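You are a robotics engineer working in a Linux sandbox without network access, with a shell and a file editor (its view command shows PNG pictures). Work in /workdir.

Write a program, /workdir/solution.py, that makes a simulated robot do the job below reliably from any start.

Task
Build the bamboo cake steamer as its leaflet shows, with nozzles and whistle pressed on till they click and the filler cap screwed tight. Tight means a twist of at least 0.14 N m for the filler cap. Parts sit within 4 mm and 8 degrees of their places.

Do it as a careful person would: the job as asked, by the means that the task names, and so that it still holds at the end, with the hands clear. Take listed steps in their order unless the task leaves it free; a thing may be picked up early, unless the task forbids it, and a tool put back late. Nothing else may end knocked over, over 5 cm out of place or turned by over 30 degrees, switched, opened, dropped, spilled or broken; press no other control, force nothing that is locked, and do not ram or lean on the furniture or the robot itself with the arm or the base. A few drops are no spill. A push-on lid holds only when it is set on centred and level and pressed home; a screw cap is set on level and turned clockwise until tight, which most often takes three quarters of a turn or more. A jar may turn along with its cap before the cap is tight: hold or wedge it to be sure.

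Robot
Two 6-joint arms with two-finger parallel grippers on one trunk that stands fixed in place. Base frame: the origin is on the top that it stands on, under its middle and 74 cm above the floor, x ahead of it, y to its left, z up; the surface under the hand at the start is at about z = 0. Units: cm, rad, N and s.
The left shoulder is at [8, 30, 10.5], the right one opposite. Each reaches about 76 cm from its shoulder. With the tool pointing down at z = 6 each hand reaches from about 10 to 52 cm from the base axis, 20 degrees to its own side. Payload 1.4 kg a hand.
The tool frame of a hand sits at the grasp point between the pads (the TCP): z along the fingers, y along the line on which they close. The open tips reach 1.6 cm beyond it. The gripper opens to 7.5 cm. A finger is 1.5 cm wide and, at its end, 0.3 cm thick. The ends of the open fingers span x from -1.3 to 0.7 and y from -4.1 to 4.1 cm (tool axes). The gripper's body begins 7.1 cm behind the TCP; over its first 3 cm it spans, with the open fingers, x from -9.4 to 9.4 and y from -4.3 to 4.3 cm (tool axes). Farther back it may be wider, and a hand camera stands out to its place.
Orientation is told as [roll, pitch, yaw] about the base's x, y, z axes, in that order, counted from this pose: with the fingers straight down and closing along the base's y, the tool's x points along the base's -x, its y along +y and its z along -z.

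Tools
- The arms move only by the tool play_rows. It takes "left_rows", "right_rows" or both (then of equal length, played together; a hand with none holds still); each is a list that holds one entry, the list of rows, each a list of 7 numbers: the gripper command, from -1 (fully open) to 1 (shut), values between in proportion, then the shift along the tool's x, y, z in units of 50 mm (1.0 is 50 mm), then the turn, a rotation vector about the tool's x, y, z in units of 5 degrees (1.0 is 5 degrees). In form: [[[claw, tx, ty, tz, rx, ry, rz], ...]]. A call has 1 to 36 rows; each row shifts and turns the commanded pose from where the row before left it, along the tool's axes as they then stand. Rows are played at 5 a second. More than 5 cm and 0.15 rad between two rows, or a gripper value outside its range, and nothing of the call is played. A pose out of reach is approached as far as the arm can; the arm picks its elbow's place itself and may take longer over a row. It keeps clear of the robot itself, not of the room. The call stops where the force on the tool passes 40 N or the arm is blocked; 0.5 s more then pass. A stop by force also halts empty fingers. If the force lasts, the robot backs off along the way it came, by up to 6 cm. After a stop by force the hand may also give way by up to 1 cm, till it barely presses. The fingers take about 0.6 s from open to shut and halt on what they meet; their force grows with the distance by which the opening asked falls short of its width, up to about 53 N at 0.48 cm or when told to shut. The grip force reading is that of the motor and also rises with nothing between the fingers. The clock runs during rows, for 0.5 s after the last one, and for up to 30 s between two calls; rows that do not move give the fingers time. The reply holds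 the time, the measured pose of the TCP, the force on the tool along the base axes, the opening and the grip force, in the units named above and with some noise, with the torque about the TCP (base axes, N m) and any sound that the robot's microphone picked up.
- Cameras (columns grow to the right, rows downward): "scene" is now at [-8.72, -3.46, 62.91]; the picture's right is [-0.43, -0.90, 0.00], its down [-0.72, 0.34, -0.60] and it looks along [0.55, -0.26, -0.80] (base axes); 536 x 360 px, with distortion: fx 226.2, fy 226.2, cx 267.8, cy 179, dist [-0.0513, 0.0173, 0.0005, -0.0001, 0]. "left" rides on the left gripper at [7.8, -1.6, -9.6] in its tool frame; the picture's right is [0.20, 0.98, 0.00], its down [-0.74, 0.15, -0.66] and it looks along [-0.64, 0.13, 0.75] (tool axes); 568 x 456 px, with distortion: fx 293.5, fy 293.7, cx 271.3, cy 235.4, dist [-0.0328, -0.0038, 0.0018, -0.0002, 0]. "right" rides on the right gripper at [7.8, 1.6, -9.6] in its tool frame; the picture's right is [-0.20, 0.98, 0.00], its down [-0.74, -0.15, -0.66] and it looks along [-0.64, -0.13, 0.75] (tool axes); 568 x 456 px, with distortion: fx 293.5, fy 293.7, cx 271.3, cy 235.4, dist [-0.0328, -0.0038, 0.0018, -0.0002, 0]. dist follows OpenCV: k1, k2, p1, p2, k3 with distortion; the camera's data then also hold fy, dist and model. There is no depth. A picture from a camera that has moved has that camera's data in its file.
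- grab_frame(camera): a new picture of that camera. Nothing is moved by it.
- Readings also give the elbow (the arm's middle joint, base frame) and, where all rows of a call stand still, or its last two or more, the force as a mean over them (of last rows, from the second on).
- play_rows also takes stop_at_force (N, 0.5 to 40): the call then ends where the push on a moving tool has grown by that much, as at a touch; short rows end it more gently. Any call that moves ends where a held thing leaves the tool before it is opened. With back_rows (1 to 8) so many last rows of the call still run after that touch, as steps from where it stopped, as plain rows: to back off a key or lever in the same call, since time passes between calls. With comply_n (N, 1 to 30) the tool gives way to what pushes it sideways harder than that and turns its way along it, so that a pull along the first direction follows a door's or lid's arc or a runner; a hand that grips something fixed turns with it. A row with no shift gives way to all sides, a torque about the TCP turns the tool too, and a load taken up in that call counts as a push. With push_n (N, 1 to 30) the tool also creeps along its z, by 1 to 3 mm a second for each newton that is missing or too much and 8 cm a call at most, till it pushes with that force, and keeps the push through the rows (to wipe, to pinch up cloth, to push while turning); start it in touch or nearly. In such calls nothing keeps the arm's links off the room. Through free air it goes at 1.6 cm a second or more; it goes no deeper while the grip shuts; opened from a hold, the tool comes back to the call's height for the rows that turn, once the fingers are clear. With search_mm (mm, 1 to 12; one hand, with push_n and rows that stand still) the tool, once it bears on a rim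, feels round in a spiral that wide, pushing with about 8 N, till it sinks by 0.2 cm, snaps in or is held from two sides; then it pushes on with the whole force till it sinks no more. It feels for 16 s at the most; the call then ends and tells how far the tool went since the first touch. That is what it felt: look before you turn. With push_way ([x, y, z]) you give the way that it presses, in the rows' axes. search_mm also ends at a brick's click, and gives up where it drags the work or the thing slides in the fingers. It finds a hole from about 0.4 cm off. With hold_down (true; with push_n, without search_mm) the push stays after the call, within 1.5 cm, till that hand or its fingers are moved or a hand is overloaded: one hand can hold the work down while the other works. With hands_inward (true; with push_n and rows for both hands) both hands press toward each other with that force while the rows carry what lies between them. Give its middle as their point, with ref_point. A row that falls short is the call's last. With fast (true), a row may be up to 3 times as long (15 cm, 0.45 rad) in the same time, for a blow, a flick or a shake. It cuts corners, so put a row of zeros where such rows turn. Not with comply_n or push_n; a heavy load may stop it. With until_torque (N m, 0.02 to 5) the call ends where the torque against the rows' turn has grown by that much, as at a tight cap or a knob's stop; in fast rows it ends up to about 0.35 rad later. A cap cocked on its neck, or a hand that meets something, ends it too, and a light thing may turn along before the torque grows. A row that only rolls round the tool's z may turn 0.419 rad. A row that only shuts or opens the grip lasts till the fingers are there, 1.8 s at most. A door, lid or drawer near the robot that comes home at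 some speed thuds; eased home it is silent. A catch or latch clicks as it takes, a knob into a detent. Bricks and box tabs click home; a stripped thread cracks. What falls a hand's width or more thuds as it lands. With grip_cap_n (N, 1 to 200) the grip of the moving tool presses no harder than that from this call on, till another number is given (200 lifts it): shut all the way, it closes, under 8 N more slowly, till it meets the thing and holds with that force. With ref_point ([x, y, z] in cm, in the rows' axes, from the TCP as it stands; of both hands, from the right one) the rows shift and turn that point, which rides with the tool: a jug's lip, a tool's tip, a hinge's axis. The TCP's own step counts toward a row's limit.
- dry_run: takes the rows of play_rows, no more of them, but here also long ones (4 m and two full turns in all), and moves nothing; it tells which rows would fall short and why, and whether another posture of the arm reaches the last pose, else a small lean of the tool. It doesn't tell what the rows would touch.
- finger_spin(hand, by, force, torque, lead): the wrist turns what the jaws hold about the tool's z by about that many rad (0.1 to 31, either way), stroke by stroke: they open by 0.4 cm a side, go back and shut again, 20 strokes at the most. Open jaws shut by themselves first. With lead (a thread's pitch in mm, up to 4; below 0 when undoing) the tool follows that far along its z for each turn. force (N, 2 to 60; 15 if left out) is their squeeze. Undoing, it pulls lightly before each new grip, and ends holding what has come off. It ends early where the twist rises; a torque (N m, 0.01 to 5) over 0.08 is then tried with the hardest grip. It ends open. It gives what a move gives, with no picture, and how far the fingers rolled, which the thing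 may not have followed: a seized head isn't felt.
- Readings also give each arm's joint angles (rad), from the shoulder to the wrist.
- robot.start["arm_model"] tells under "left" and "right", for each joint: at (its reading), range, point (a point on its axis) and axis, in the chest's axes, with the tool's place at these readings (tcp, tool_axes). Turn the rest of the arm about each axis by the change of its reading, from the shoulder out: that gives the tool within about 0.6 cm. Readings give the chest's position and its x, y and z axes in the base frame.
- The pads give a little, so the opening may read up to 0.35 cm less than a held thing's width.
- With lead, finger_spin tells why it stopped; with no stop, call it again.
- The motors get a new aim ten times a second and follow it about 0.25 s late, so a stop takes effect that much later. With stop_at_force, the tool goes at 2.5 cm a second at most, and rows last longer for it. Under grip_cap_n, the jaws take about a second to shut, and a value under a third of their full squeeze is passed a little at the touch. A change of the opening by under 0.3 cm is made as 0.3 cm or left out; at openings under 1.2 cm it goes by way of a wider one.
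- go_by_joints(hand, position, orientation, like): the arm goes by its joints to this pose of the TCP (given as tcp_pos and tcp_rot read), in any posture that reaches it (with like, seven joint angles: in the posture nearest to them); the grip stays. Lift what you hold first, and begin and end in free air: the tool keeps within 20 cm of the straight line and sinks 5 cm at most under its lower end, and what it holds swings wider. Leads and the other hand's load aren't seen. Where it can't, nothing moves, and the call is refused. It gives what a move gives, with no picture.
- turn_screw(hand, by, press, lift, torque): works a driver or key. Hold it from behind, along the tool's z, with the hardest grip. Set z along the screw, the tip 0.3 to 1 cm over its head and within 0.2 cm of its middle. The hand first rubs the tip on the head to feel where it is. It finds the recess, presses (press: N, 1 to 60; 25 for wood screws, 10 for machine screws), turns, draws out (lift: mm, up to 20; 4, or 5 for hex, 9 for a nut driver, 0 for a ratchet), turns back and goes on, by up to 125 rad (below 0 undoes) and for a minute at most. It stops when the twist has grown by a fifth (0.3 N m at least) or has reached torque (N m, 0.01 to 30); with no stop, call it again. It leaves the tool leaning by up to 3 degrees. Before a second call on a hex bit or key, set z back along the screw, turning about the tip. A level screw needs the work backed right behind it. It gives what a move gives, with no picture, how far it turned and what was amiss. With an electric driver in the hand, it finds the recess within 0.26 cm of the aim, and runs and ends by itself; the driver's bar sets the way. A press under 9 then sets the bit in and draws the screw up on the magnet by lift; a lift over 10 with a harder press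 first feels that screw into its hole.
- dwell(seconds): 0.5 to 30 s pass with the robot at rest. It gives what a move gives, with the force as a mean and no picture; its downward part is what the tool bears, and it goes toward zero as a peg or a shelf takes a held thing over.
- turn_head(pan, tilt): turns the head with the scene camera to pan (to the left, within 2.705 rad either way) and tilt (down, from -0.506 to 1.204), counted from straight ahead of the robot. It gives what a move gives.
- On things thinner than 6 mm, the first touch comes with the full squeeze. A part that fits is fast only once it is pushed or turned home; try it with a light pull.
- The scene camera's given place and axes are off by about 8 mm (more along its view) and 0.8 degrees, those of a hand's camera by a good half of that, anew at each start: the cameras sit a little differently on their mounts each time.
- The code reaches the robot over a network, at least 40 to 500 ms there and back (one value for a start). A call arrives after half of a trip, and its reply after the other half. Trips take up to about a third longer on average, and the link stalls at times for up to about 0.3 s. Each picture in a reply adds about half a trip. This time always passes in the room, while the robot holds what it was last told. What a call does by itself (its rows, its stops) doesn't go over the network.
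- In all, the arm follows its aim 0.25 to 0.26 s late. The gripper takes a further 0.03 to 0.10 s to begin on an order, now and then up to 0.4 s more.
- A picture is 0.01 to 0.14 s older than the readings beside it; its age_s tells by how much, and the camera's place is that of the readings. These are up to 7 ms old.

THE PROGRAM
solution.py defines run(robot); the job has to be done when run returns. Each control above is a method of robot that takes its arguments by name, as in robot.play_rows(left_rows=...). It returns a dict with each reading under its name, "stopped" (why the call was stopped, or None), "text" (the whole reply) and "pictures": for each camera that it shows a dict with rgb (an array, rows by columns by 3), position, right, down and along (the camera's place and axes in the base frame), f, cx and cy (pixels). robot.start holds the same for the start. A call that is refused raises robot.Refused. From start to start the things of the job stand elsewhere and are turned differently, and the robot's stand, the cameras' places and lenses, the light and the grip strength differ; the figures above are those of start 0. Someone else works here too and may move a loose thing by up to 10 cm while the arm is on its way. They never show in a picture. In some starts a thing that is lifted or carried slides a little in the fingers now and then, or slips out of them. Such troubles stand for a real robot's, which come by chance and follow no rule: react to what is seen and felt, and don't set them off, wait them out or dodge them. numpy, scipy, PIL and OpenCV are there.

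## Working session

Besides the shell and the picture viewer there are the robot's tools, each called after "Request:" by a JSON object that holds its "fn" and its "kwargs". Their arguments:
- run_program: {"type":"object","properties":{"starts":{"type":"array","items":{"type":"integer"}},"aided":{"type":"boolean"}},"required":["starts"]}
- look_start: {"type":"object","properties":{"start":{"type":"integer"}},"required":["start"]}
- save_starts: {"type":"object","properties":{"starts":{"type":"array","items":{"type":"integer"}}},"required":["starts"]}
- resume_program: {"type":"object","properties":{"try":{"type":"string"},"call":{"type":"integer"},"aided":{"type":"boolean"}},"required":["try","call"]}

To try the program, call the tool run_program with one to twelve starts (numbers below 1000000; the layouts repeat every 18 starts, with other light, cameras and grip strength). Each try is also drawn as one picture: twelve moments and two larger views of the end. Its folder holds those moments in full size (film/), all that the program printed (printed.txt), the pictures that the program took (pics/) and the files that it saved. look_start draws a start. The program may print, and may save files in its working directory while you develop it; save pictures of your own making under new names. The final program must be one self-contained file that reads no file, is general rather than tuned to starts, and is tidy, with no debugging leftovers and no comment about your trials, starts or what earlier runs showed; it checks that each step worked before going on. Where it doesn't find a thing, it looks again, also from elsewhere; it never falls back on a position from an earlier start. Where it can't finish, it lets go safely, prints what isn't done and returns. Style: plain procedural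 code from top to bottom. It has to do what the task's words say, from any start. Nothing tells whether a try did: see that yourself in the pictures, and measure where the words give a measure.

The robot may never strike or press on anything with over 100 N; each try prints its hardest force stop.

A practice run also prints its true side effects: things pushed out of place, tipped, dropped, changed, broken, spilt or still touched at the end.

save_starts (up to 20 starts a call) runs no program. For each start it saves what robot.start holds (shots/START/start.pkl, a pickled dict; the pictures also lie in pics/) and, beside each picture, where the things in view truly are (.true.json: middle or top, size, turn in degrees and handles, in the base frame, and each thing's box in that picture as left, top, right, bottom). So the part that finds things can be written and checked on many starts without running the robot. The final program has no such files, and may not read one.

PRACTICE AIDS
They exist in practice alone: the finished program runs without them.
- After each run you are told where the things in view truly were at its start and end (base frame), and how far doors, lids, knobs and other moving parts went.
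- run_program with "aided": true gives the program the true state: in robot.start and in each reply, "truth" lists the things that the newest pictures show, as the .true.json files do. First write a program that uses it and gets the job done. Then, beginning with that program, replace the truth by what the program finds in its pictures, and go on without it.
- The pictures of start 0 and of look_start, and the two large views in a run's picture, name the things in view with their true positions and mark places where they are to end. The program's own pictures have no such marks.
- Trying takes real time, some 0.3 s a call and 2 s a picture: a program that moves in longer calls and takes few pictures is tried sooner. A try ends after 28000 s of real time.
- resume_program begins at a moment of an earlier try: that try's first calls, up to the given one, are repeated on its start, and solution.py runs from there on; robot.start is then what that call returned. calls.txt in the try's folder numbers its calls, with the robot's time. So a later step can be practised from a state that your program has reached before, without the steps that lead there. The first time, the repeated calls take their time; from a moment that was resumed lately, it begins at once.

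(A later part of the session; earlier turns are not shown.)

```bash
cd /workdir && ls -la . src dev runs && wc -l src/*.py
```

```text
.:
total 52
drwxr-xr-x  9 agent agent 4096 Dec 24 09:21 .
drwxr-xr-x 22 root  root  4096 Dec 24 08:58 ..
drwxr-xr-x  2 agent agent 4096 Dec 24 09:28 dev
drwxr-xr-x  2 agent agent 4096 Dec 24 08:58 pics
drwxr-xr-x  8 agent agent 4096 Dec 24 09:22 runs
drwxr-xr-x 20 agent agent 4096 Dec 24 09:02 shots
-rw-r--r--  1 agent agent 7717 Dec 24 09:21 solution.py
drwxr-xr-x  2 agent agent 4096 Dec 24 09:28 src
drwxr-xr-x  3 agent agent 4096 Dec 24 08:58 start0
-rw-r--r--  1 agent agent  687 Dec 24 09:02 tr.py
drwxr-xr-x  2 agent agent 4096 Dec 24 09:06 v

dev:
total 274980
drwxr-xr-x 2 agent agent      4096 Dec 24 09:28 .
drwxr-xr-x 9 agent agent      4096 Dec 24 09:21 ..
-rw-r--r-- 1 agent agent 281497546 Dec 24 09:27 ba.pkl
-rw-r--r-- 1 agent agent      8432 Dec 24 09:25 ba.py
-rw-r--r-- 1 agent agent      1890 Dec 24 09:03 base0.py
-rw-r--r-- 1 agent agent      2309 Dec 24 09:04 e1.py
-rw-r--r-- 1 agent agent      2654 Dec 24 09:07 e2.py
-rw-r--r-- 1 agent agent      2574 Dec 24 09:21 e3.py
-rw-r--r-- 1 agent agent      1919 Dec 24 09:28 lib.py
-rw-r--r-- 1 agent agent       704 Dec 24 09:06 mont.py
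-rw-r--r-- 1 agent agent      1185 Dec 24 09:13 t1.py
-rw-r--r-- 1 agent agent       513 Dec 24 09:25 t2.py
-rw-r--r-- 1 agent agent      2355 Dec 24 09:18 t3.py
-rw-r--r-- 1 agent agent      3045 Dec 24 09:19 t4.py
-rw-r--r-- 1 agent agent      2081 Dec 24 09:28 t5.py
-rw-r--r-- 1 agent agent      4903 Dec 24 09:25 vis0.py
-rw-r--r-- 1 agent agent       701 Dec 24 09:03 ws.py

runs:
total 32
drwxr-xr-x 8 agent agent 4096 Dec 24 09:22 .
drwxr-xr-x 9 agent agent 4096 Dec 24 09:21 ..
drwxr-xr-x 3 agent agent 4096 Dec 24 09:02 002_start3
drwxr-xr-x 4 agent agent 4096 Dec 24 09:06 003_start3
drwxr-xr-x 4 agent agent 4096 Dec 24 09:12 004_start1
drwxr-xr-x 4 agent agent 4096 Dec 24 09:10 004_start3
drwxr-xr-x 4 agent agent 4096 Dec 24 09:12 004_start7
drwxr-xr-x 4 agent agent 4096 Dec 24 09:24 005_start3

src:
total 48
drwxr-xr-x 2 agent agent  4096 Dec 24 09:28 .
drwxr-xr-x 9 agent agent  4096 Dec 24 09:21 ..
-rw-r--r-- 1 agent agent  5143 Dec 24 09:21 a_geometry.py
-rw-r--r-- 1 agent agent  8370 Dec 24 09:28 b_shapes.py
-rw-r--r-- 1 agent agent  5196 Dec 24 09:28 c_estimate.py
-rw-r--r-- 1 agent agent 10701 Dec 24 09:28 d_vision.py
  147 src/a_geometry.py
  167 src/b_shapes.py
  124 src/c_estimate.py
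  219 src/d_vision.py
  657 total
```

```bash
cd /workdir && cat src/a_geometry.py src/b_shapes.py
```

```text
"""Builds the bamboo cake steamer in the order of its leaflet.

Lengths are in cm, angles in rad, forces in N. A pose is a 4 x 4 matrix.
"""
import itertools
from types import SimpleNamespace as Record

import cv2
import numpy as np
from scipy.spatial import ConvexHull
from scipy.spatial.transform import Rotation


# ---------------------------------------------------------------- poses

DEG = np.pi / 180
UP = np.array([0.0, 0.0, 1.0])


def turn(vector):
    return Rotation.from_rotvec(vector).as_matrix()


def turn_vector(axes):
    return Rotation.from_matrix(axes).as_rotvec()


def pose_of(position=(0, 0, 0), axes=np.eye(3)):
    position, axes = np.asarray(position, float), np.asarray(axes, float)
    pose = np.zeros(np.broadcast_shapes(position.shape[:-1], axes.shape[:-2]) + (4, 4))
    pose[..., :3, :3], pose[..., :3, 3], pose[..., 3, 3] = axes, position, 1
    return pose


def upright(position, yaw=0.0):
    return pose_of(position, turn(np.multiply.outer(yaw, UP)))


def inverse(pose):
    return np.linalg.inv(pose)


def apply(pose, points):
    return points @ np.swapaxes(pose[..., :3, :3], -1, -2) + pose[..., None, :3, 3]


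def nudged(pose, step):
    """The pose shifted by step[:3] and turned about its own origin by step[3:]."""
    return pose_of(pose[:3, 3] + step[:3], turn(step[3:]) @ pose[:3, :3])


def step_between(start, end):
    return np.r_[end[:3, 3] - start[:3, 3], turn_vector(end[:3, :3] @ start[:3, :3].T)]


def raised(pose, height):
    return pose_of(UP * height) @ pose


def yaw_of(pose):
    return np.arctan2(-pose[..., 0, 1], pose[..., 1, 1])


def lean_of(pose):
    return np.arccos(np.clip(pose[2, 2], -1, 1))


def wrapped(angle):
    return (angle + np.pi) % (2 * np.pi) - np.pi


def length(vectors):
    return np.linalg.norm(vectors, axis=-1)


def unit(vectors):
    return vectors / (length(vectors)[..., None] + 1e-12)


def lever(offset):
    """Turns a small step of a body into the step of a point that lies at this offset."""
    matrix = np.eye(6)
    matrix[:3, 3:] = np.cross(np.eye(3), offset).T
    return matrix


# ---------------------------------------------------------------- the arms
# Joint angles count from the posture with the upper arm upright and the fingers down.

HANDS = ("left", "right")
ARM_FOOT = {"left": np.array([6.0, 30.0, 0.0]), "right": np.array([6.0, -30.0, 0.0])}
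FINGERS_DOWN = np.diag([-1.0, 1.0, -1.0])
JOINT_AXES = np.array([[0, 0, 1], [0, 1, 0], [0, 1, 0], [0, 1, 0], [1, 0, 0], [0, 0, 1]], float)
LINKS = np.array([[2, 0, 10.5], [0, 0, 26.4], [24.5, 0, 6], [0, 0, -7.4], [0, 0, 0], [-4.4, 0, -16.625]])
JOINT_LOW = np.array([-2.58, -1.535, -1.535, -3.1, -1.535, -2.059])
JOINT_HIGH = np.array([2.58, 2.059, 1.483, -0.035, 1.535, 2.059])
LINK_WEIGHTS = np.array([0.0, 12.0, 9.0, 4.0, 3.5, 6.0])


def tool_axes(yaw, tilt):
    """Fingers that close level, leaning by tilt from straight down toward the heading yaw."""
    return turn(np.multiply.outer(yaw, UP)) @ turn(np.multiply.outer(tilt, [0, -1, 0])) @ FINGERS_DOWN


def arm_chain(joints):
    """Tool pose, joint positions (and the TCP) and joint axes, all from the arm's foot."""
    axes, position = np.eye(3), np.zeros(joints.shape[:-1] + (3,))
    points, directions = [position], []
    for i in range(6):
        axes = axes @ turn(np.multiply.outer(joints[..., i], JOINT_AXES[i]))
        position = position + axes @ LINKS[i]
        points.append(position)
        directions.append(axes @ JOINT_AXES[i])
    return pose_of(position, axes @ FINGERS_DOWN), np.stack(points, -2), np.stack(directions, -2)


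def arm_joints(pose):
    """Joint angles for a tool pose given from the arm's foot, and how much reach is left."""
    axes = pose[..., :3, :3] @ FINGERS_DOWN
    wrist = pose[..., :3, 3] - axes @ LINKS[5]
    swing = np.arctan2(wrist[..., 1], wrist[..., 0])
    local = turn(np.multiply.outer(-swing, UP)) @ axes
    pitch = np.arctan2(local[..., 0, 2], local[..., 2, 2])
    sway = -np.arcsin(np.clip(local[..., 1, 2], -1, 1))
    roll = np.arctan2(local[..., 1, 0], local[..., 1, 1])
    out = length(wrist[..., :2]) - LINKS[3, 2] * np.sin(pitch) - LINKS[0, 0]
    high = wrist[..., 2] - LINKS[3, 2] * np.cos(pitch) - LINKS[0, 2]
    span, upper, fore = np.hypot(out, high), length(LINKS[1]), length(LINKS[2])
    bend = np.arccos(np.clip((span**2 - upper**2 - fore**2) / (2 * upper * fore), -1, 1))
    shoulder = np.arctan2(out, high) - np.arctan2(fore * np.sin(bend), upper + fore * np.cos(bend))
    elbow = bend - np.arctan2(LINKS[2, 0], LINKS[2, 2])
    return np.stack([swing, shoulder, elbow, pitch - shoulder - elbow, sway, roll], -1), upper + fore - span


def arm_jacobian(joints):
    _, points, directions = arm_chain(joints)
    return np.vstack([np.cross(directions, points[6] - points[:6]).T, directions.T])


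def gravity_torques(joints):
    """What the arm's own weight asks of each joint, in N m."""
    _, points, directions = arm_chain(joints)
    middles = (points[:-1] + points[1:]) / 2
    moments = [LINK_WEIGHTS[i:] @ np.cross(middles[i:] - points[i], -UP) for i in range(6)]
    return np.sum(directions * moments, axis=1) / 100


# ---------------------------------------------------------------- shapes
# A shape is made of turned pieces, convex blocks and straight edges. Its origin is at its foot.


def turned(profile, at=(0, 0, 0), marks=()):
    """A piece turned from a profile of (radius, height); marks are more rings to be seen on it."""
    profile = np.array(profile, float)
    rings = np.array([ring for ring in [*profile, *marks] if ring[0] > 0])
    return Record(profile=profile, at=np.array(at, float), rings=rings,
                  radius=profile[:, 0].max(), height=profile[:, 1].max())


def block(corners):
    """A convex piece, as the planes that bound it."""
    return np.unique(ConvexHull(corners).equations.round(4), axis=0)


def box(*spans):
    return block(list(itertools.product(*spans)))


def straight_edges(segments, spacing):
    """Points along the segments, each followed by its direction."""
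    rows = [np.zeros((0, 6))]
    for start, end in np.array(segments, float):
        count = int(length(end - start) / spacing) + 2
        points = start + (end - start) * np.linspace(0.1, 0.9, count)[:, None]
        rows.append(np.c_[points, np.tile(unit(end - start), (count, 1))])
    return np.vstack(rows)


def rectangle(x, y, z):
    corners = [(x, y, z), (-x, y, z), (-x, -y, z), (x, -y, z)]
    return list(zip(corners, corners[1:] + corners[:1]))


def shape(pieces=(), blocks=(), segments=(), spacing=0.6):
    edges = straight_edges(segments, spacing)
    return Record(pieces=pieces, blocks=blocks, edges=edges,
                  radius=max([piece.radius for piece in pieces] + list(length(edges[:, :2]))),
                  height=max([piece.height + piece.at[2] for piece in pieces] + list(edges[:, 2])))


def fingers_shape(opening):
    """Both fingers and the gripper's body, in the tool's frame."""
    tip, knuckle, root = (0.67, 0.24, 1.48), (0.74, 0.67, -1.29), (0.64, 2.31, -4.91)
    toe, heel, spine = (0.6, 0, 1.62), (-0.69, -0.06, 1.33), (-6.62, 0.28, -5.5)
    blade = [tip, knuckle, toe, heel, (0.74, 0, -1.29), (-3, 0, -1.29)]
    wedge = [knuckle, root, spine, (0.74, 0, -1.29), (-3, 0, -1.29), (0.7, 0, -7), (0.7, 2.5, -7), (-7, 2.5, -7)]
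    lines = [(tip, knuckle), (knuckle, root), ((0.67, 0.05, 1.5), (0.67, 0.2, 1.5))]
    if opening > 5:
        lines += [(toe, heel), (heel, spine)]
    blocks, segments = [box((-9.4, 1.0), (-4.3, 4.3), (-12, -6.3))], []
    for side in (-1, 1):
        blocks += [block((np.array(piece) + (0, opening / 2, 0)) * (1, side, 1)) for piece in (blade, wedge)]
        segments += list((np.array(lines) + (0, opening / 2, 0)) * (1, side, 1))
    return shape(blocks=blocks, segments=segments, spacing=0.3)


BOILER_SIZE = (12.5, 7.5, 8.0)
DECK_SIZE = (12.7, 7.7, 1.02)
DECK_SEAT = 7.2
TRAY_FLOOR = 0.4
KNOB_AT = (0.0, 1.2, DECK_SIZE[2])
NECK_AT = (-8.52, 4.0, DECK_SIZE[2])
HOLDER_AT = (5.02, 4.81, DECK_SIZE[2])
WHISTLE_AT = (10.02, 4.2, DECK_SIZE[2])
STUBS_AT = [(x, -3.61, DECK_SIZE[2]) for x in (-9.92, -3.31, 3.31, 9.92)]
HANDLE_EDGES = [((13.9, -3, 5.95), (13.9, 3, 5.95)), ((12.52, -3, 6.55), (12.52, 3, 6.55)),
                ((12.7, -2.95, 6.3), (13.7, -2.95, 6.3)), ((12.7, 2.95, 6.3), (13.7, 2.95, 6.3))]

SHAPES = {
    "boiler": shape(
        blocks=[box((-12.4, 12.4), (-7.4, 7.4), (0, 7.98))],
        segments=rectangle(12.42, 7.42, 8.0) + HANDLE_EDGES + list(np.array(HANDLE_EDGES) * (-1, 1, 1))),
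    "deck": shape(
        pieces=[turned([(0, 0), (0.41, 0), (0.41, 1.09), (0, 1.09)], at, [(0.18, 1.09)]) for at in STUBS_AT] + [
            turned([(0, 0), (0.33, 0), (0.33, 0.92), (0, 0.92)], WHISTLE_AT),
            turned([(0, 0), (1.29, 0), (1.29, 1.08), (0, 1.08)], NECK_AT, [(1.03, 1.08)]),
            turned([(0.66, 0), (1.01, 0), (1.01, 2.85), (0.66, 2.85)], HOLDER_AT),
            turned([(0, 0), (0.75, 0), (0.75, 1.4), (1.35, 1.4), (1.35, 3.03), (0, 3.2)], KNOB_AT)],
        blocks=[box((-12.7, 12.7), (-7.7, 7.7), (0.8, 1.0))],
        segments=rectangle(*DECK_SIZE)),
    "cap": shape([turned([(0, 0), (1.73, 0), (1.73, 1.29), (1.92, 1.29), (1.92, 2.28), (0, 2.3)])]),
    "whistle": shape([turned([(0, 0), (1.06, 0), (1.06, 1.15), (0.69, 1.15), (0.69, 3.7), (1.03, 3.7),
                              (1.03, 4.85), (0, 5.24)], marks=[(0.18, 5.24)])]),
    "nozzle": shape([turned([(0, 0), (1.17, 0), (1.17, 1.1), (0.79, 1.1), (0.79, 2.96), (0.61, 3.2), (0, 3.2)],
                            marks=[(0.22, 3.2)])]),
    "rod": shape([turned([(0, 0), (0.58, 0), (0.58, 7.02), (1.33, 7.02), (1.33, 8.03), (0, 8.2)])]),
    "cup": shape([turned([(0, 0), (1.35, 0), (1.35, 1.78), (2.35, 1.78), (2.35, 3.1), (2.19, 3.1),
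                          (2.19, 1.9), (0, 1.9)])]),
    "tube": shape([turned([(1.42, 0), (1.94, 0), (1.94, 6.19), (1.42, 6.19)])]),
    "stopper": shape([turned([(0, 0), (1.1, 0), (1.1, 1.05), (2.1, 1.07), (0.74, 1.59), (0.74, 2.88), (0, 3.1)])]),
}


def outline(form, eye):
    """Where a shape may show edges to an eye: points, each followed by the edge's direction."""
    rows = [form.edges]
    for piece in form.pieces:
        for radius, height in piece.rings:
            angle = np.linspace(0, 2 * np.pi, int(10 + 14 * radius), endpoint=False)
            cos, sin, zero = np.cos(angle), np.sin(angle), 0 * angle
            rows.append(np.c_[piece.at + np.c_[radius * cos, radius * sin, zero + height], -sin, cos, zero])
        way = eye - piece.at
        for (radius, low), (other, high) in zip(piece.profile, piece.profile[1:]):
            if radius == other and high - low > 0.4:
                heights = low + (high - low) * np.linspace(0.12, 0.88, 3 + int(2 * (high - low)))
                for side in (-1, 1):
                    angle = np.arctan2(way[1], way[0]) + side * np.arccos(min(1, radius / (length(way[:2]) + 1e-6)))
                    foot = piece.at + (radius + 0.005) * np.array([np.cos(angle), np.sin(angle), 0])
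                    rows.append(np.c_[foot + np.outer(heights, UP), np.tile(UP, (len(heights), 1))])
    return np.vstack(rows)


def behind_piece(piece, points, rays):
    """Which of the rays from these points run into a turned piece."""
    start = piece.profile
    widen, rise = (np.roll(start, -1, 0) - start).T
    rise = np.where(abs(rise) < 0.002, 0.002, rise)
    radius = start[:, 0] + widen / rise * (points[:, 2:] - start[:, 1])
    growth = widen / rise * rays[:, 2:]
    a = np.sum(rays[:, :2] ** 2, 1)[:, None] - growth**2 + 1e-12
    b = np.sum(points[:, :2] * rays[:, :2], 1)[:, None] - radius * growth
    square = b * b - a * (np.sum(points[:, :2] ** 2, 1)[:, None] - radius**2)
    hit = np.zeros(len(points), bool)
    for sign in (-1, 1):
        far = (sign * np.sqrt(np.maximum(square, 0)) - b) / a
        share = (points[:, 2:] + far * rays[:, 2:] - start[:, 1]) / rise
        hit |= np.any((square > 0) & (far > 0.04) & (share >= 0) & (share <= 1), axis=1)
    return hit


def behind_block(planes, points, rays):
    gap, rate = points @ planes[:, :3].T + planes[:, 3], rays @ planes[:, :3].T + 1e-9
    enter = np.where(rate < 0, -gap / rate, 0.04).max(1)
    leave = np.where(rate > 0, -gap / rate, np.inf).min(1)
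    return leave > enter


def hidden_by(form, pose, points, eye):
    """Which points a shape at this pose hides from the eye."""
    points, eye = apply(inverse(pose), points), apply(inverse(pose), eye)
    rays = unit(eye - points)
    hit = np.zeros(len(points), bool)
    for planes in form.blocks:
        hit |= behind_block(planes, points, rays) & behind_block(planes, eye + 0 * points, -rays)
    for piece in form.pieces:
        middle = piece.at + UP * piece.height / 2
        near = length(np.cross(middle - points, rays)) < np.hypot(piece.radius, piece.height / 2)
        near &= np.sum((middle - eye) * rays, 1) < 0
        if near.any():
            hit[near] |= behind_piece(piece, points[near] - piece.at, rays[near])
    return hit


def gap_to(form, pose, points):
    """How far each point is from a shape at this pose."""
    points = apply(inverse(pose), points)
    gaps = [np.max(points @ planes[:, :3].T + planes[:, 3], axis=-1) for planes in form.blocks]
    for piece in form.pieces:
        local = points - piece.at
        gaps.append(np.maximum(length(local[..., :2]) - piece.radius,
                               abs(local[..., 2] - piece.height / 2) - piece.height / 2))
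    return np.min(gaps, axis=0)
```

```bash
cd /workdir && cat src/c_estimate.py src/d_vision.py
```

```text
# ---------------------------------------------------------------- where everything is
# One Kalman filter holds the poses of the parts together with the errors of the arms and of
# the cameras' mounts. Each is a body: a pose in the frame of its parent (None is the bench).

PLAY = np.array([0.06] * 3 + [0.17 * DEG] * 3)
JOINT_ERRORS = [0.03] * 6 + [0.004, 0.004, 0.02, 0.02]


def doubt(across, height, lean, yaw):
    return np.array([across, across, height, lean * DEG, lean * DEG, yaw * DEG])


def add_body(job, kind, parent, pose, spread):
    first = len(job.covariance)
    body = Record(kind=kind, parent=parent, pose=pose, slot=slice(first, first + len(spread)),
                  slope=np.eye(6), errors=None, seat=None, lost=False, misses=0)
    job.covariance = np.pad(job.covariance, (0, len(spread)))
    job.bodies.append(body)
    add_doubt(job, body, spread)
    return body


def add_doubt(job, body, spread):
    job.covariance[body.slot, body.slot] += np.diag(np.square(spread))


def locate(job, body):
    """A body's pose on the bench, and how that pose follows the filter's state."""
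    if body is None:
        return np.eye(4), np.zeros((6, len(job.covariance)))
    base, slope = locate(job, body.parent)
    pose = base @ body.pose
    slope = lever(pose[:3, 3] - base[:3, 3]) @ slope
    slope[:, body.slot] += np.kron(np.eye(2), base[:3, :3]) @ body.slope
    return pose, slope


def where(body):
    return np.eye(4) if body is None else where(body.parent) @ body.pose


def put(job, body, parent, pose, spread):
    """Forgets all about a body and takes it to be at this pose on the bench, riding on parent."""
    body.parent, body.pose = parent, inverse(where(parent)) @ pose
    body.lost, body.misses = False, 0
    job.covariance[body.slot, :] = job.covariance[:, body.slot] = 0
    add_doubt(job, body, spread)


def correct(job, slope, offset, noise):
    """Takes in a measured offset from the predicted pose."""
    shared = job.covariance @ slope.T
    gain = shared @ np.linalg.inv(slope @ shared + noise)
    job.covariance -= gain @ shared.T
    job.covariance = (job.covariance + job.covariance.T) / 2
    change = gain @ offset
    for body in job.bodies:
        if body.errors is None:
            body.pose = nudged(body.pose, change[body.slot])
        else:
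            body.errors = body.errors + change[body.slot]
    for arm in job.arms.values():
        set_wrist(arm)


def error_basis(joints):
    """How the joints' offsets and their sag under the arm's weight add to the angles read."""
    return np.hstack([np.eye(6), np.diag(gravity_torques(joints))[:, 1:5]])


def set_wrist(arm):
    basis = error_basis(arm.joints)
    joints = arm.joints + basis @ arm.wrist.errors
    arm.wrist.pose, arm.wrist.slope = arm_chain(joints)[0], arm_jacobian(joints) @ basis


def take_reading(job, arm, reading):
    """Moves an arm to a new reading; its play is forgotten the more, the farther it went."""
    joints = arm_joints(pose_of(-ARM_FOOT[arm.hand]) @ reading)[0]
    kept = np.exp(-length(joints - arm.joints) / 0.5)
    arm.reading, arm.joints = reading, joints
    arm.tool.pose = nudged(np.eye(4), kept * step_between(np.eye(4), arm.tool.pose))
    job.covariance[arm.tool.slot, :] *= kept
    job.covariance[:, arm.tool.slot] *= kept
    add_doubt(job, arm.tool, PLAY * np.sqrt(1 - kept**2))
    set_wrist(arm)


def reading_for(arm, pose):
    """What the arm reads when its tool truly is at this pose."""
    joints = arm_joints(inverse(arm.foot.pose) @ pose @ inverse(arm.tool.pose))[0]
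    joints = joints - error_basis(joints) @ arm.wrist.errors
    return pose_of(ARM_FOOT[arm.hand]) @ arm_chain(joints)[0]


def tool_reading(reply, hand):
    axes = Rotation.from_euler("xyz", reply[hand + "_tcp_rot"]).as_matrix() @ FINGERS_DOWN
    return pose_of(reply[hand + "_tcp_pos"], axes)


def camera_reading(picture):
    axes = np.transpose([picture["right"], picture["down"], picture["along"]])
    return pose_of(picture["position"], Rotation.from_matrix(axes).as_matrix())


def new_job(robot):
    start = robot.start
    job = Record(robot=robot, covariance=np.zeros((0, 0)), bodies=[], arms={}, parts=[], cameras={})
    for hand in HANDS:
        reading = tool_reading(start, hand)
        arm = job.arms[hand] = Record(hand=hand, command=reading, joints=np.zeros(6), claw=-1.0, held=None,
                                      opening=start[hand + "_opening"], force=np.zeros(3))
        arm.foot = add_body(job, "foot", None, pose_of(ARM_FOOT[hand]), doubt(0.8, 0.7, 0.8, 0.01))
        arm.wrist = add_body(job, "wrist", arm.foot, np.eye(4), JOINT_ERRORS)
        arm.wrist.errors = np.zeros(len(JOINT_ERRORS))
        arm.tool = add_body(job, "tool", arm.wrist, np.eye(4), PLAY)
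        arm.mount = inverse(reading) @ camera_reading(start["pictures"][hand])
        job.cameras[hand] = add_body(job, "camera", arm.tool, arm.mount, doubt(0.45, 0.45, 0.5, 0.5))
        take_reading(job, arm, reading)
    job.head = add_body(job, "head", None, camera_reading(start["pictures"]["scene"]), np.zeros(6))
    job.cameras["scene"] = add_body(job, "camera", job.head, np.eye(4), doubt(0.6, 1.0, 0.7, 0.7))
    return job


# ---------------------------------------------------------------- fitting shapes to pictures

SEEN = 0.42


def make_view(job, name, picture):
    """A picture with its lens, and the direction of the edge at each pixel (as a doubled angle)."""
    if name in HANDS:
        arm = job.arms[name]
        take_reading(job, arm, camera_reading(picture) @ inverse(arm.mount))
    else:
        job.head.pose = camera_reading(picture)
    image = cv2.GaussianBlur(np.asarray(picture["rgb"], np.float32), (0, 0), 0.6)
    even = cv2.GaussianBlur(20 * np.sqrt(image + 8), (0, 0), 1.1 if name in HANDS else 0.5)
    across, down = cv2.Sobel(even, -1, 1, 0) / 8, cv2.Sobel(even, -1, 0, 1) / 8
    xx, yy, xy = np.sum(across**2, 2), np.sum(down**2, 2), np.sum(across * down, 2)
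    lens = np.array([[picture["f"], 0, picture["cx"]], [0, picture.get("fy", picture["f"]), picture["cy"]], [0, 0, 1]])
    return Record(name=name, camera=job.cameras[name], image=image, lens=lens,
                  distortion=np.array(picture.get("dist", np.zeros(5)), float),
                  grain=np.dstack([xx - yy, 2 * xy]) / (xx + yy + 8)[..., None])


def project(view, points):
    camera = where(view.camera)
    local = (points - camera[:3, 3]) @ camera[:3, :3]
    x, y = np.moveaxis(np.clip(local[..., :2] / np.maximum(local[..., 2:], 0.01), -2, 2), -1, 0)
    k1, k2, p1, p2, k3 = view.distortion
    square = np.minimum(x * x + y * y, 2.5)
    scale = 1 + square * (k1 + square * (k2 + square * k3))
    bent = np.stack([x * scale + 2 * p1 * x * y + p2 * (square + 2 * x * x),
                     y * scale + 2 * p2 * x * y + p1 * (square + 2 * y * y)], -1)
    return bent * np.diag(view.lens)[:2] + view.lens[:2, 2]


def in_picture(view, pixels):
    return np.all((pixels > 3) & (pixels < np.array(view.image.shape[1::-1]) - 4), axis=-1)


def sample(image, pixels):
    """An image's values at a table (rows by columns by 2) of pixels."""
    return np.concatenate([cv2.remap(image, chunk.astype(np.float32), None, cv2.INTER_LINEAR)
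                           for chunk in np.array_split(pixels, len(pixels) // 8000 + 1)])


def edge_pixels(view, pose, edges):
    """The pixels of a shape's edges and the edges' normals there."""
    pixels = project(view, apply(pose, edges[:, :3]))
    along = unit(project(view, apply(pose, edges[:, :3] + 0.02 * edges[:, 3:])) - pixels)
    return pixels, along[..., ::-1] * (-1, 1)


def agreement(grain, pixels, normals):
    """From -1 to 1: how well the picture's edges at these pixels run as the normals ask."""
    found = sample(grain, pixels)
    x, y = normals[..., 0], normals[..., 1]
    return found[..., 0] * (x * x - y * y) + found[..., 1] * 2 * x * y


def nearest_edges(view, pixels, normals, reach):
    """How far along each normal the nearest clear edge lies, and a weight for it."""
    steps = np.arange(-reach - 1, reach + 1.01, 0.5)
    line = pixels[:, None] + normals[:, None] * steps[:, None]
    colours = sum(sample(view.image, line + side * normals[:, None, ::-1] * (1, -1)) for side in (-1, 0, 1)) / 3
    change, steps = length(colours[:, 2:] - colours[:, :-2]), steps[2:-2]
    before, here, after = change[:, :-2], change[:, 1:-1], change[:, 2:]
    merit = np.where((here >= before) & (here > after), np.minimum(here, 14) * np.exp(-(steps / reach) ** 2), 0)
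    best = np.arange(len(pixels)), merit.argmax(1)
    peak = 0.25 * (before - after)[best] / np.minimum((before - 2 * here + after)[best], -1e-6)
    offsets = steps[best[1]] + np.clip(peak, -0.25, 0.25)
    weights = np.clip(agreement(view.grain, (pixels + normals * offsets[:, None])[None], normals)[0], 0, 1) ** 2
    return offsets, weights * (merit[best] > 0)


def pixel_flow(view, pose, edges):
    """How each edge point's pixel moves with a small step of the pose (points by 2 by 6)."""
    pixels = project(view, apply(pose, edges[:, :3]))
    moved = [project(view, apply(nudged(pose, 1e-4 * step), edges[:, :3])) for step in np.eye(6)]
    return (np.stack(moved, -1) - pixels[..., None]) / 1e-4


def coarse_fit(view, pose, edges, covariance):
    """The step, of all that the covariance allows, with which the edges match the picture best."""
    edges = edges[::len(edges) // 120 + 1]
    pixels, normals = edge_pixels(view, pose, edges)
    root = np.linalg.cholesky(covariance)
    flow = pixel_flow(view, pose, edges) @ root
    squares, ways = np.linalg.eigh(np.einsum("nij,nik->jk", flow, flow) / len(edges))
    sizes, pitch = np.sqrt(np.maximum(squares, 1e-9)), 1.5
    while np.prod(2 * (3.3 * sizes // pitch) + 1) > 15000:
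        pitch *= 1.1
    lines = [np.arange(-(3.3 * size // pitch), 3.3 * size // pitch + 1) * pitch / size for size in sizes]
    trials = np.stack(np.meshgrid(*lines), -1).reshape(-1, 6) @ ways.T
    trials = trials[length(trials) < 3.8]
    grain = view.grain if pitch < 2.5 else cv2.GaussianBlur(view.grain, (0, 0), pitch / 2)
    moved = pixels + (trials @ flow.reshape(-1, 6).T).reshape(len(trials), -1, 2)
    merit = agreement(grain, moved, normals).mean(1) * (1 - 0.015 * np.sum(trials**2, 1))
    return root @ trials[merit.argmax()], pitch


def fine_fit(view, pose, edges, covariance, step, reach):
    """Refines a step by the nearest edges. Gives the step, and what the picture alone says of it."""
    for reach in (reach, 0.7 * reach, 2.5, 2, 2):
        trial = nudged(pose, step)
        pixels, normals = edge_pixels(view, trial, edges)
        offsets, weights = nearest_edges(view, pixels, normals, max(reach, 2))
        slope = np.einsum("ni,nij->nj", normals, pixel_flow(view, trial, edges))
        wanted = offsets + slope @ step
        for _ in range(3):
            trust = weights / (1 + ((wanted - slope @ step) / (0.4 * reach)) ** 2)
            knowledge, pull = slope.T @ (slope * trust[:, None]), slope.T @ (wanted * trust)
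            step = np.linalg.solve(knowledge + np.linalg.inv(covariance), pull)
    noise = np.linalg.inv(knowledge + np.diag([0.01] * 3 + [1.0] * 3))
    return step, noise @ pull, noise


def arm_rods(arm):
    """Rough rods round an arm, as (start, end, radius)."""
    points = apply(arm.foot.pose, arm_chain(arm.joints + arm.wrist.errors[:6])[1])
    hand = apply(where(arm.tool), np.array([[-4.4, 0, -7], [0, 0, 0], [8, 0, -10]]))
    return [(points[0], points[1], 5.5), (points[1], points[2], 5), (points[2], points[3], 6.5),
            (points[3], hand[0], 6.5), (hand[0], hand[1], 2 + arm.opening / 2), (points[4], hand[2], 2.5)]


def behind_arms(job, points, eye):
    hit = np.zeros(points.shape[:-1], bool)
    rays = unit(eye - points)
    for arm in job.arms.values():
        for start, end, radius in arm_rods(arm):
            for ball in np.linspace(start, end, int(length(end - start) / 3) + 2):
                along = np.sum((ball - points) * rays, -1)
                hit |= (along > 0) & (np.sum((ball - points) ** 2, -1) - along**2 < radius**2)
    return hit


def unhidden(job, view, points, but=None):
    """Which points are in the picture with no part of the job or of the robot before them."""
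    eye = where(view.camera)[:3, 3]
    clear = in_picture(view, project(view, points))
    screens = [(SHAPES[part.kind], where(part)) for part in job.parts if not part.lost and part is not but]
    if view.name in HANDS:
        arm = job.arms[view.name]
        screens.append((fingers_shape(arm.opening), where(arm.tool)))
    else:
        clear &= ~behind_arms(job, points, eye)
    for form, pose in screens:
        if clear.any():
            clear[clear] = ~hidden_by(form, pose, points[clear], eye)
    return clear


def facing_edges(view, form, pose):
    eye = apply(inverse(pose), where(view.camera)[:3, 3])[0]
    edges = outline(form, eye)
    return edges[~hidden_by(form, np.eye(4), edges[:, :3], eye)]


def visible_edges(job, view, part, pose):
    """The edges that a part at this pose shows in the view, and their share of its outline."""
    edges = facing_edges(view, SHAPES[part.kind], pose)
    clear = unhidden(job, view, apply(pose, edges[:, :3]), but=part)
    return edges[clear], clear.mean()


def seen_from(job, view, body):
    """A body's pose, and how that pose as seen by the view's camera follows the filter's state."""
    (pose, slope), (camera, camera_slope) = locate(job, body), locate(job, view.camera)
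    return pose, slope - lever(pose[:3, 3] - camera[:3, 3]) @ camera_slope


def model_noise(view, pose, middle, size):
    """The error that is left in a fit however many edge points it has."""
    way = apply(pose, middle)[0] - where(view.camera)[:3, 3]
    pixel = length(way) / view.lens[0, 0]
    blur = 0.012 + 0.25 * pixel
    noise = np.diag([blur**2] * 3 + [(1.5 * blur / size) ** 2] * 3)
    noise[:3, :3] += np.outer(way, way) * (0.7 * blur / size) ** 2
    to_origin = lever(-pose[:3, :3] @ middle)
    return to_origin @ noise @ to_origin.T


def match(view, pose, edges):
    pixels, normals = edge_pixels(view, pose, edges)
    return agreement(view.grain, pixels[None], normals).mean()


def measure(job, view, part):
    """Fits a part near where it is thought to be. None where too little of it can be seen."""
    form = SHAPES[part.kind]
    pose, slope = seen_from(job, view, part)
    edges, share = visible_edges(job, view, part, pose)
    if len(edges) < 35 or share < 0.3:
        return None
    expected = slope @ job.covariance @ slope.T
    allowed = expected + np.diag(doubt(0.1, 0.1, 1.5 / form.radius, 1.5 / form.radius) ** 2)
    step, pitch = coarse_fit(view, pose, edges, allowed)
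    edges, share = visible_edges(job, view, part, nudged(pose, step))
    if len(edges) < 30:
        return None
    step, offset, noise = fine_fit(view, pose, edges, allowed, step, 2 * pitch)
    noise = noise + model_noise(view, pose, UP * form.height / 2, min(form.radius, 7))
    return Record(part=part, slope=slope, offset=offset, noise=noise, share=share, pose=nudged(pose, step),
                  score=match(view, nudged(pose, step), edges),
                  surprise=offset @ np.linalg.solve(expected + noise, offset))


def measure_fingers(job, view):
    """Finds how a hand's camera sits on its mount from the fingers in its picture."""
    arm = job.arms[view.name]
    pose, slope = seen_from(job, view, arm.tool)
    edges = fingers_shape(arm.opening).edges
    allowed = slope @ job.covariance @ slope.T + np.diag(doubt(0.05, 0.05, 0.3, 0.3) ** 2)
    step, pitch = coarse_fit(view, pose, edges, allowed)
    step, offset, noise = fine_fit(view, pose, edges, allowed, step, 2 * pitch)
    found = match(view, nudged(pose, step), edges) > 0.7
    if found:
        correct(job, slope, offset, noise + np.diag(doubt(0.05, 0.05, 0.8, 0.8) ** 2))
    return found
```

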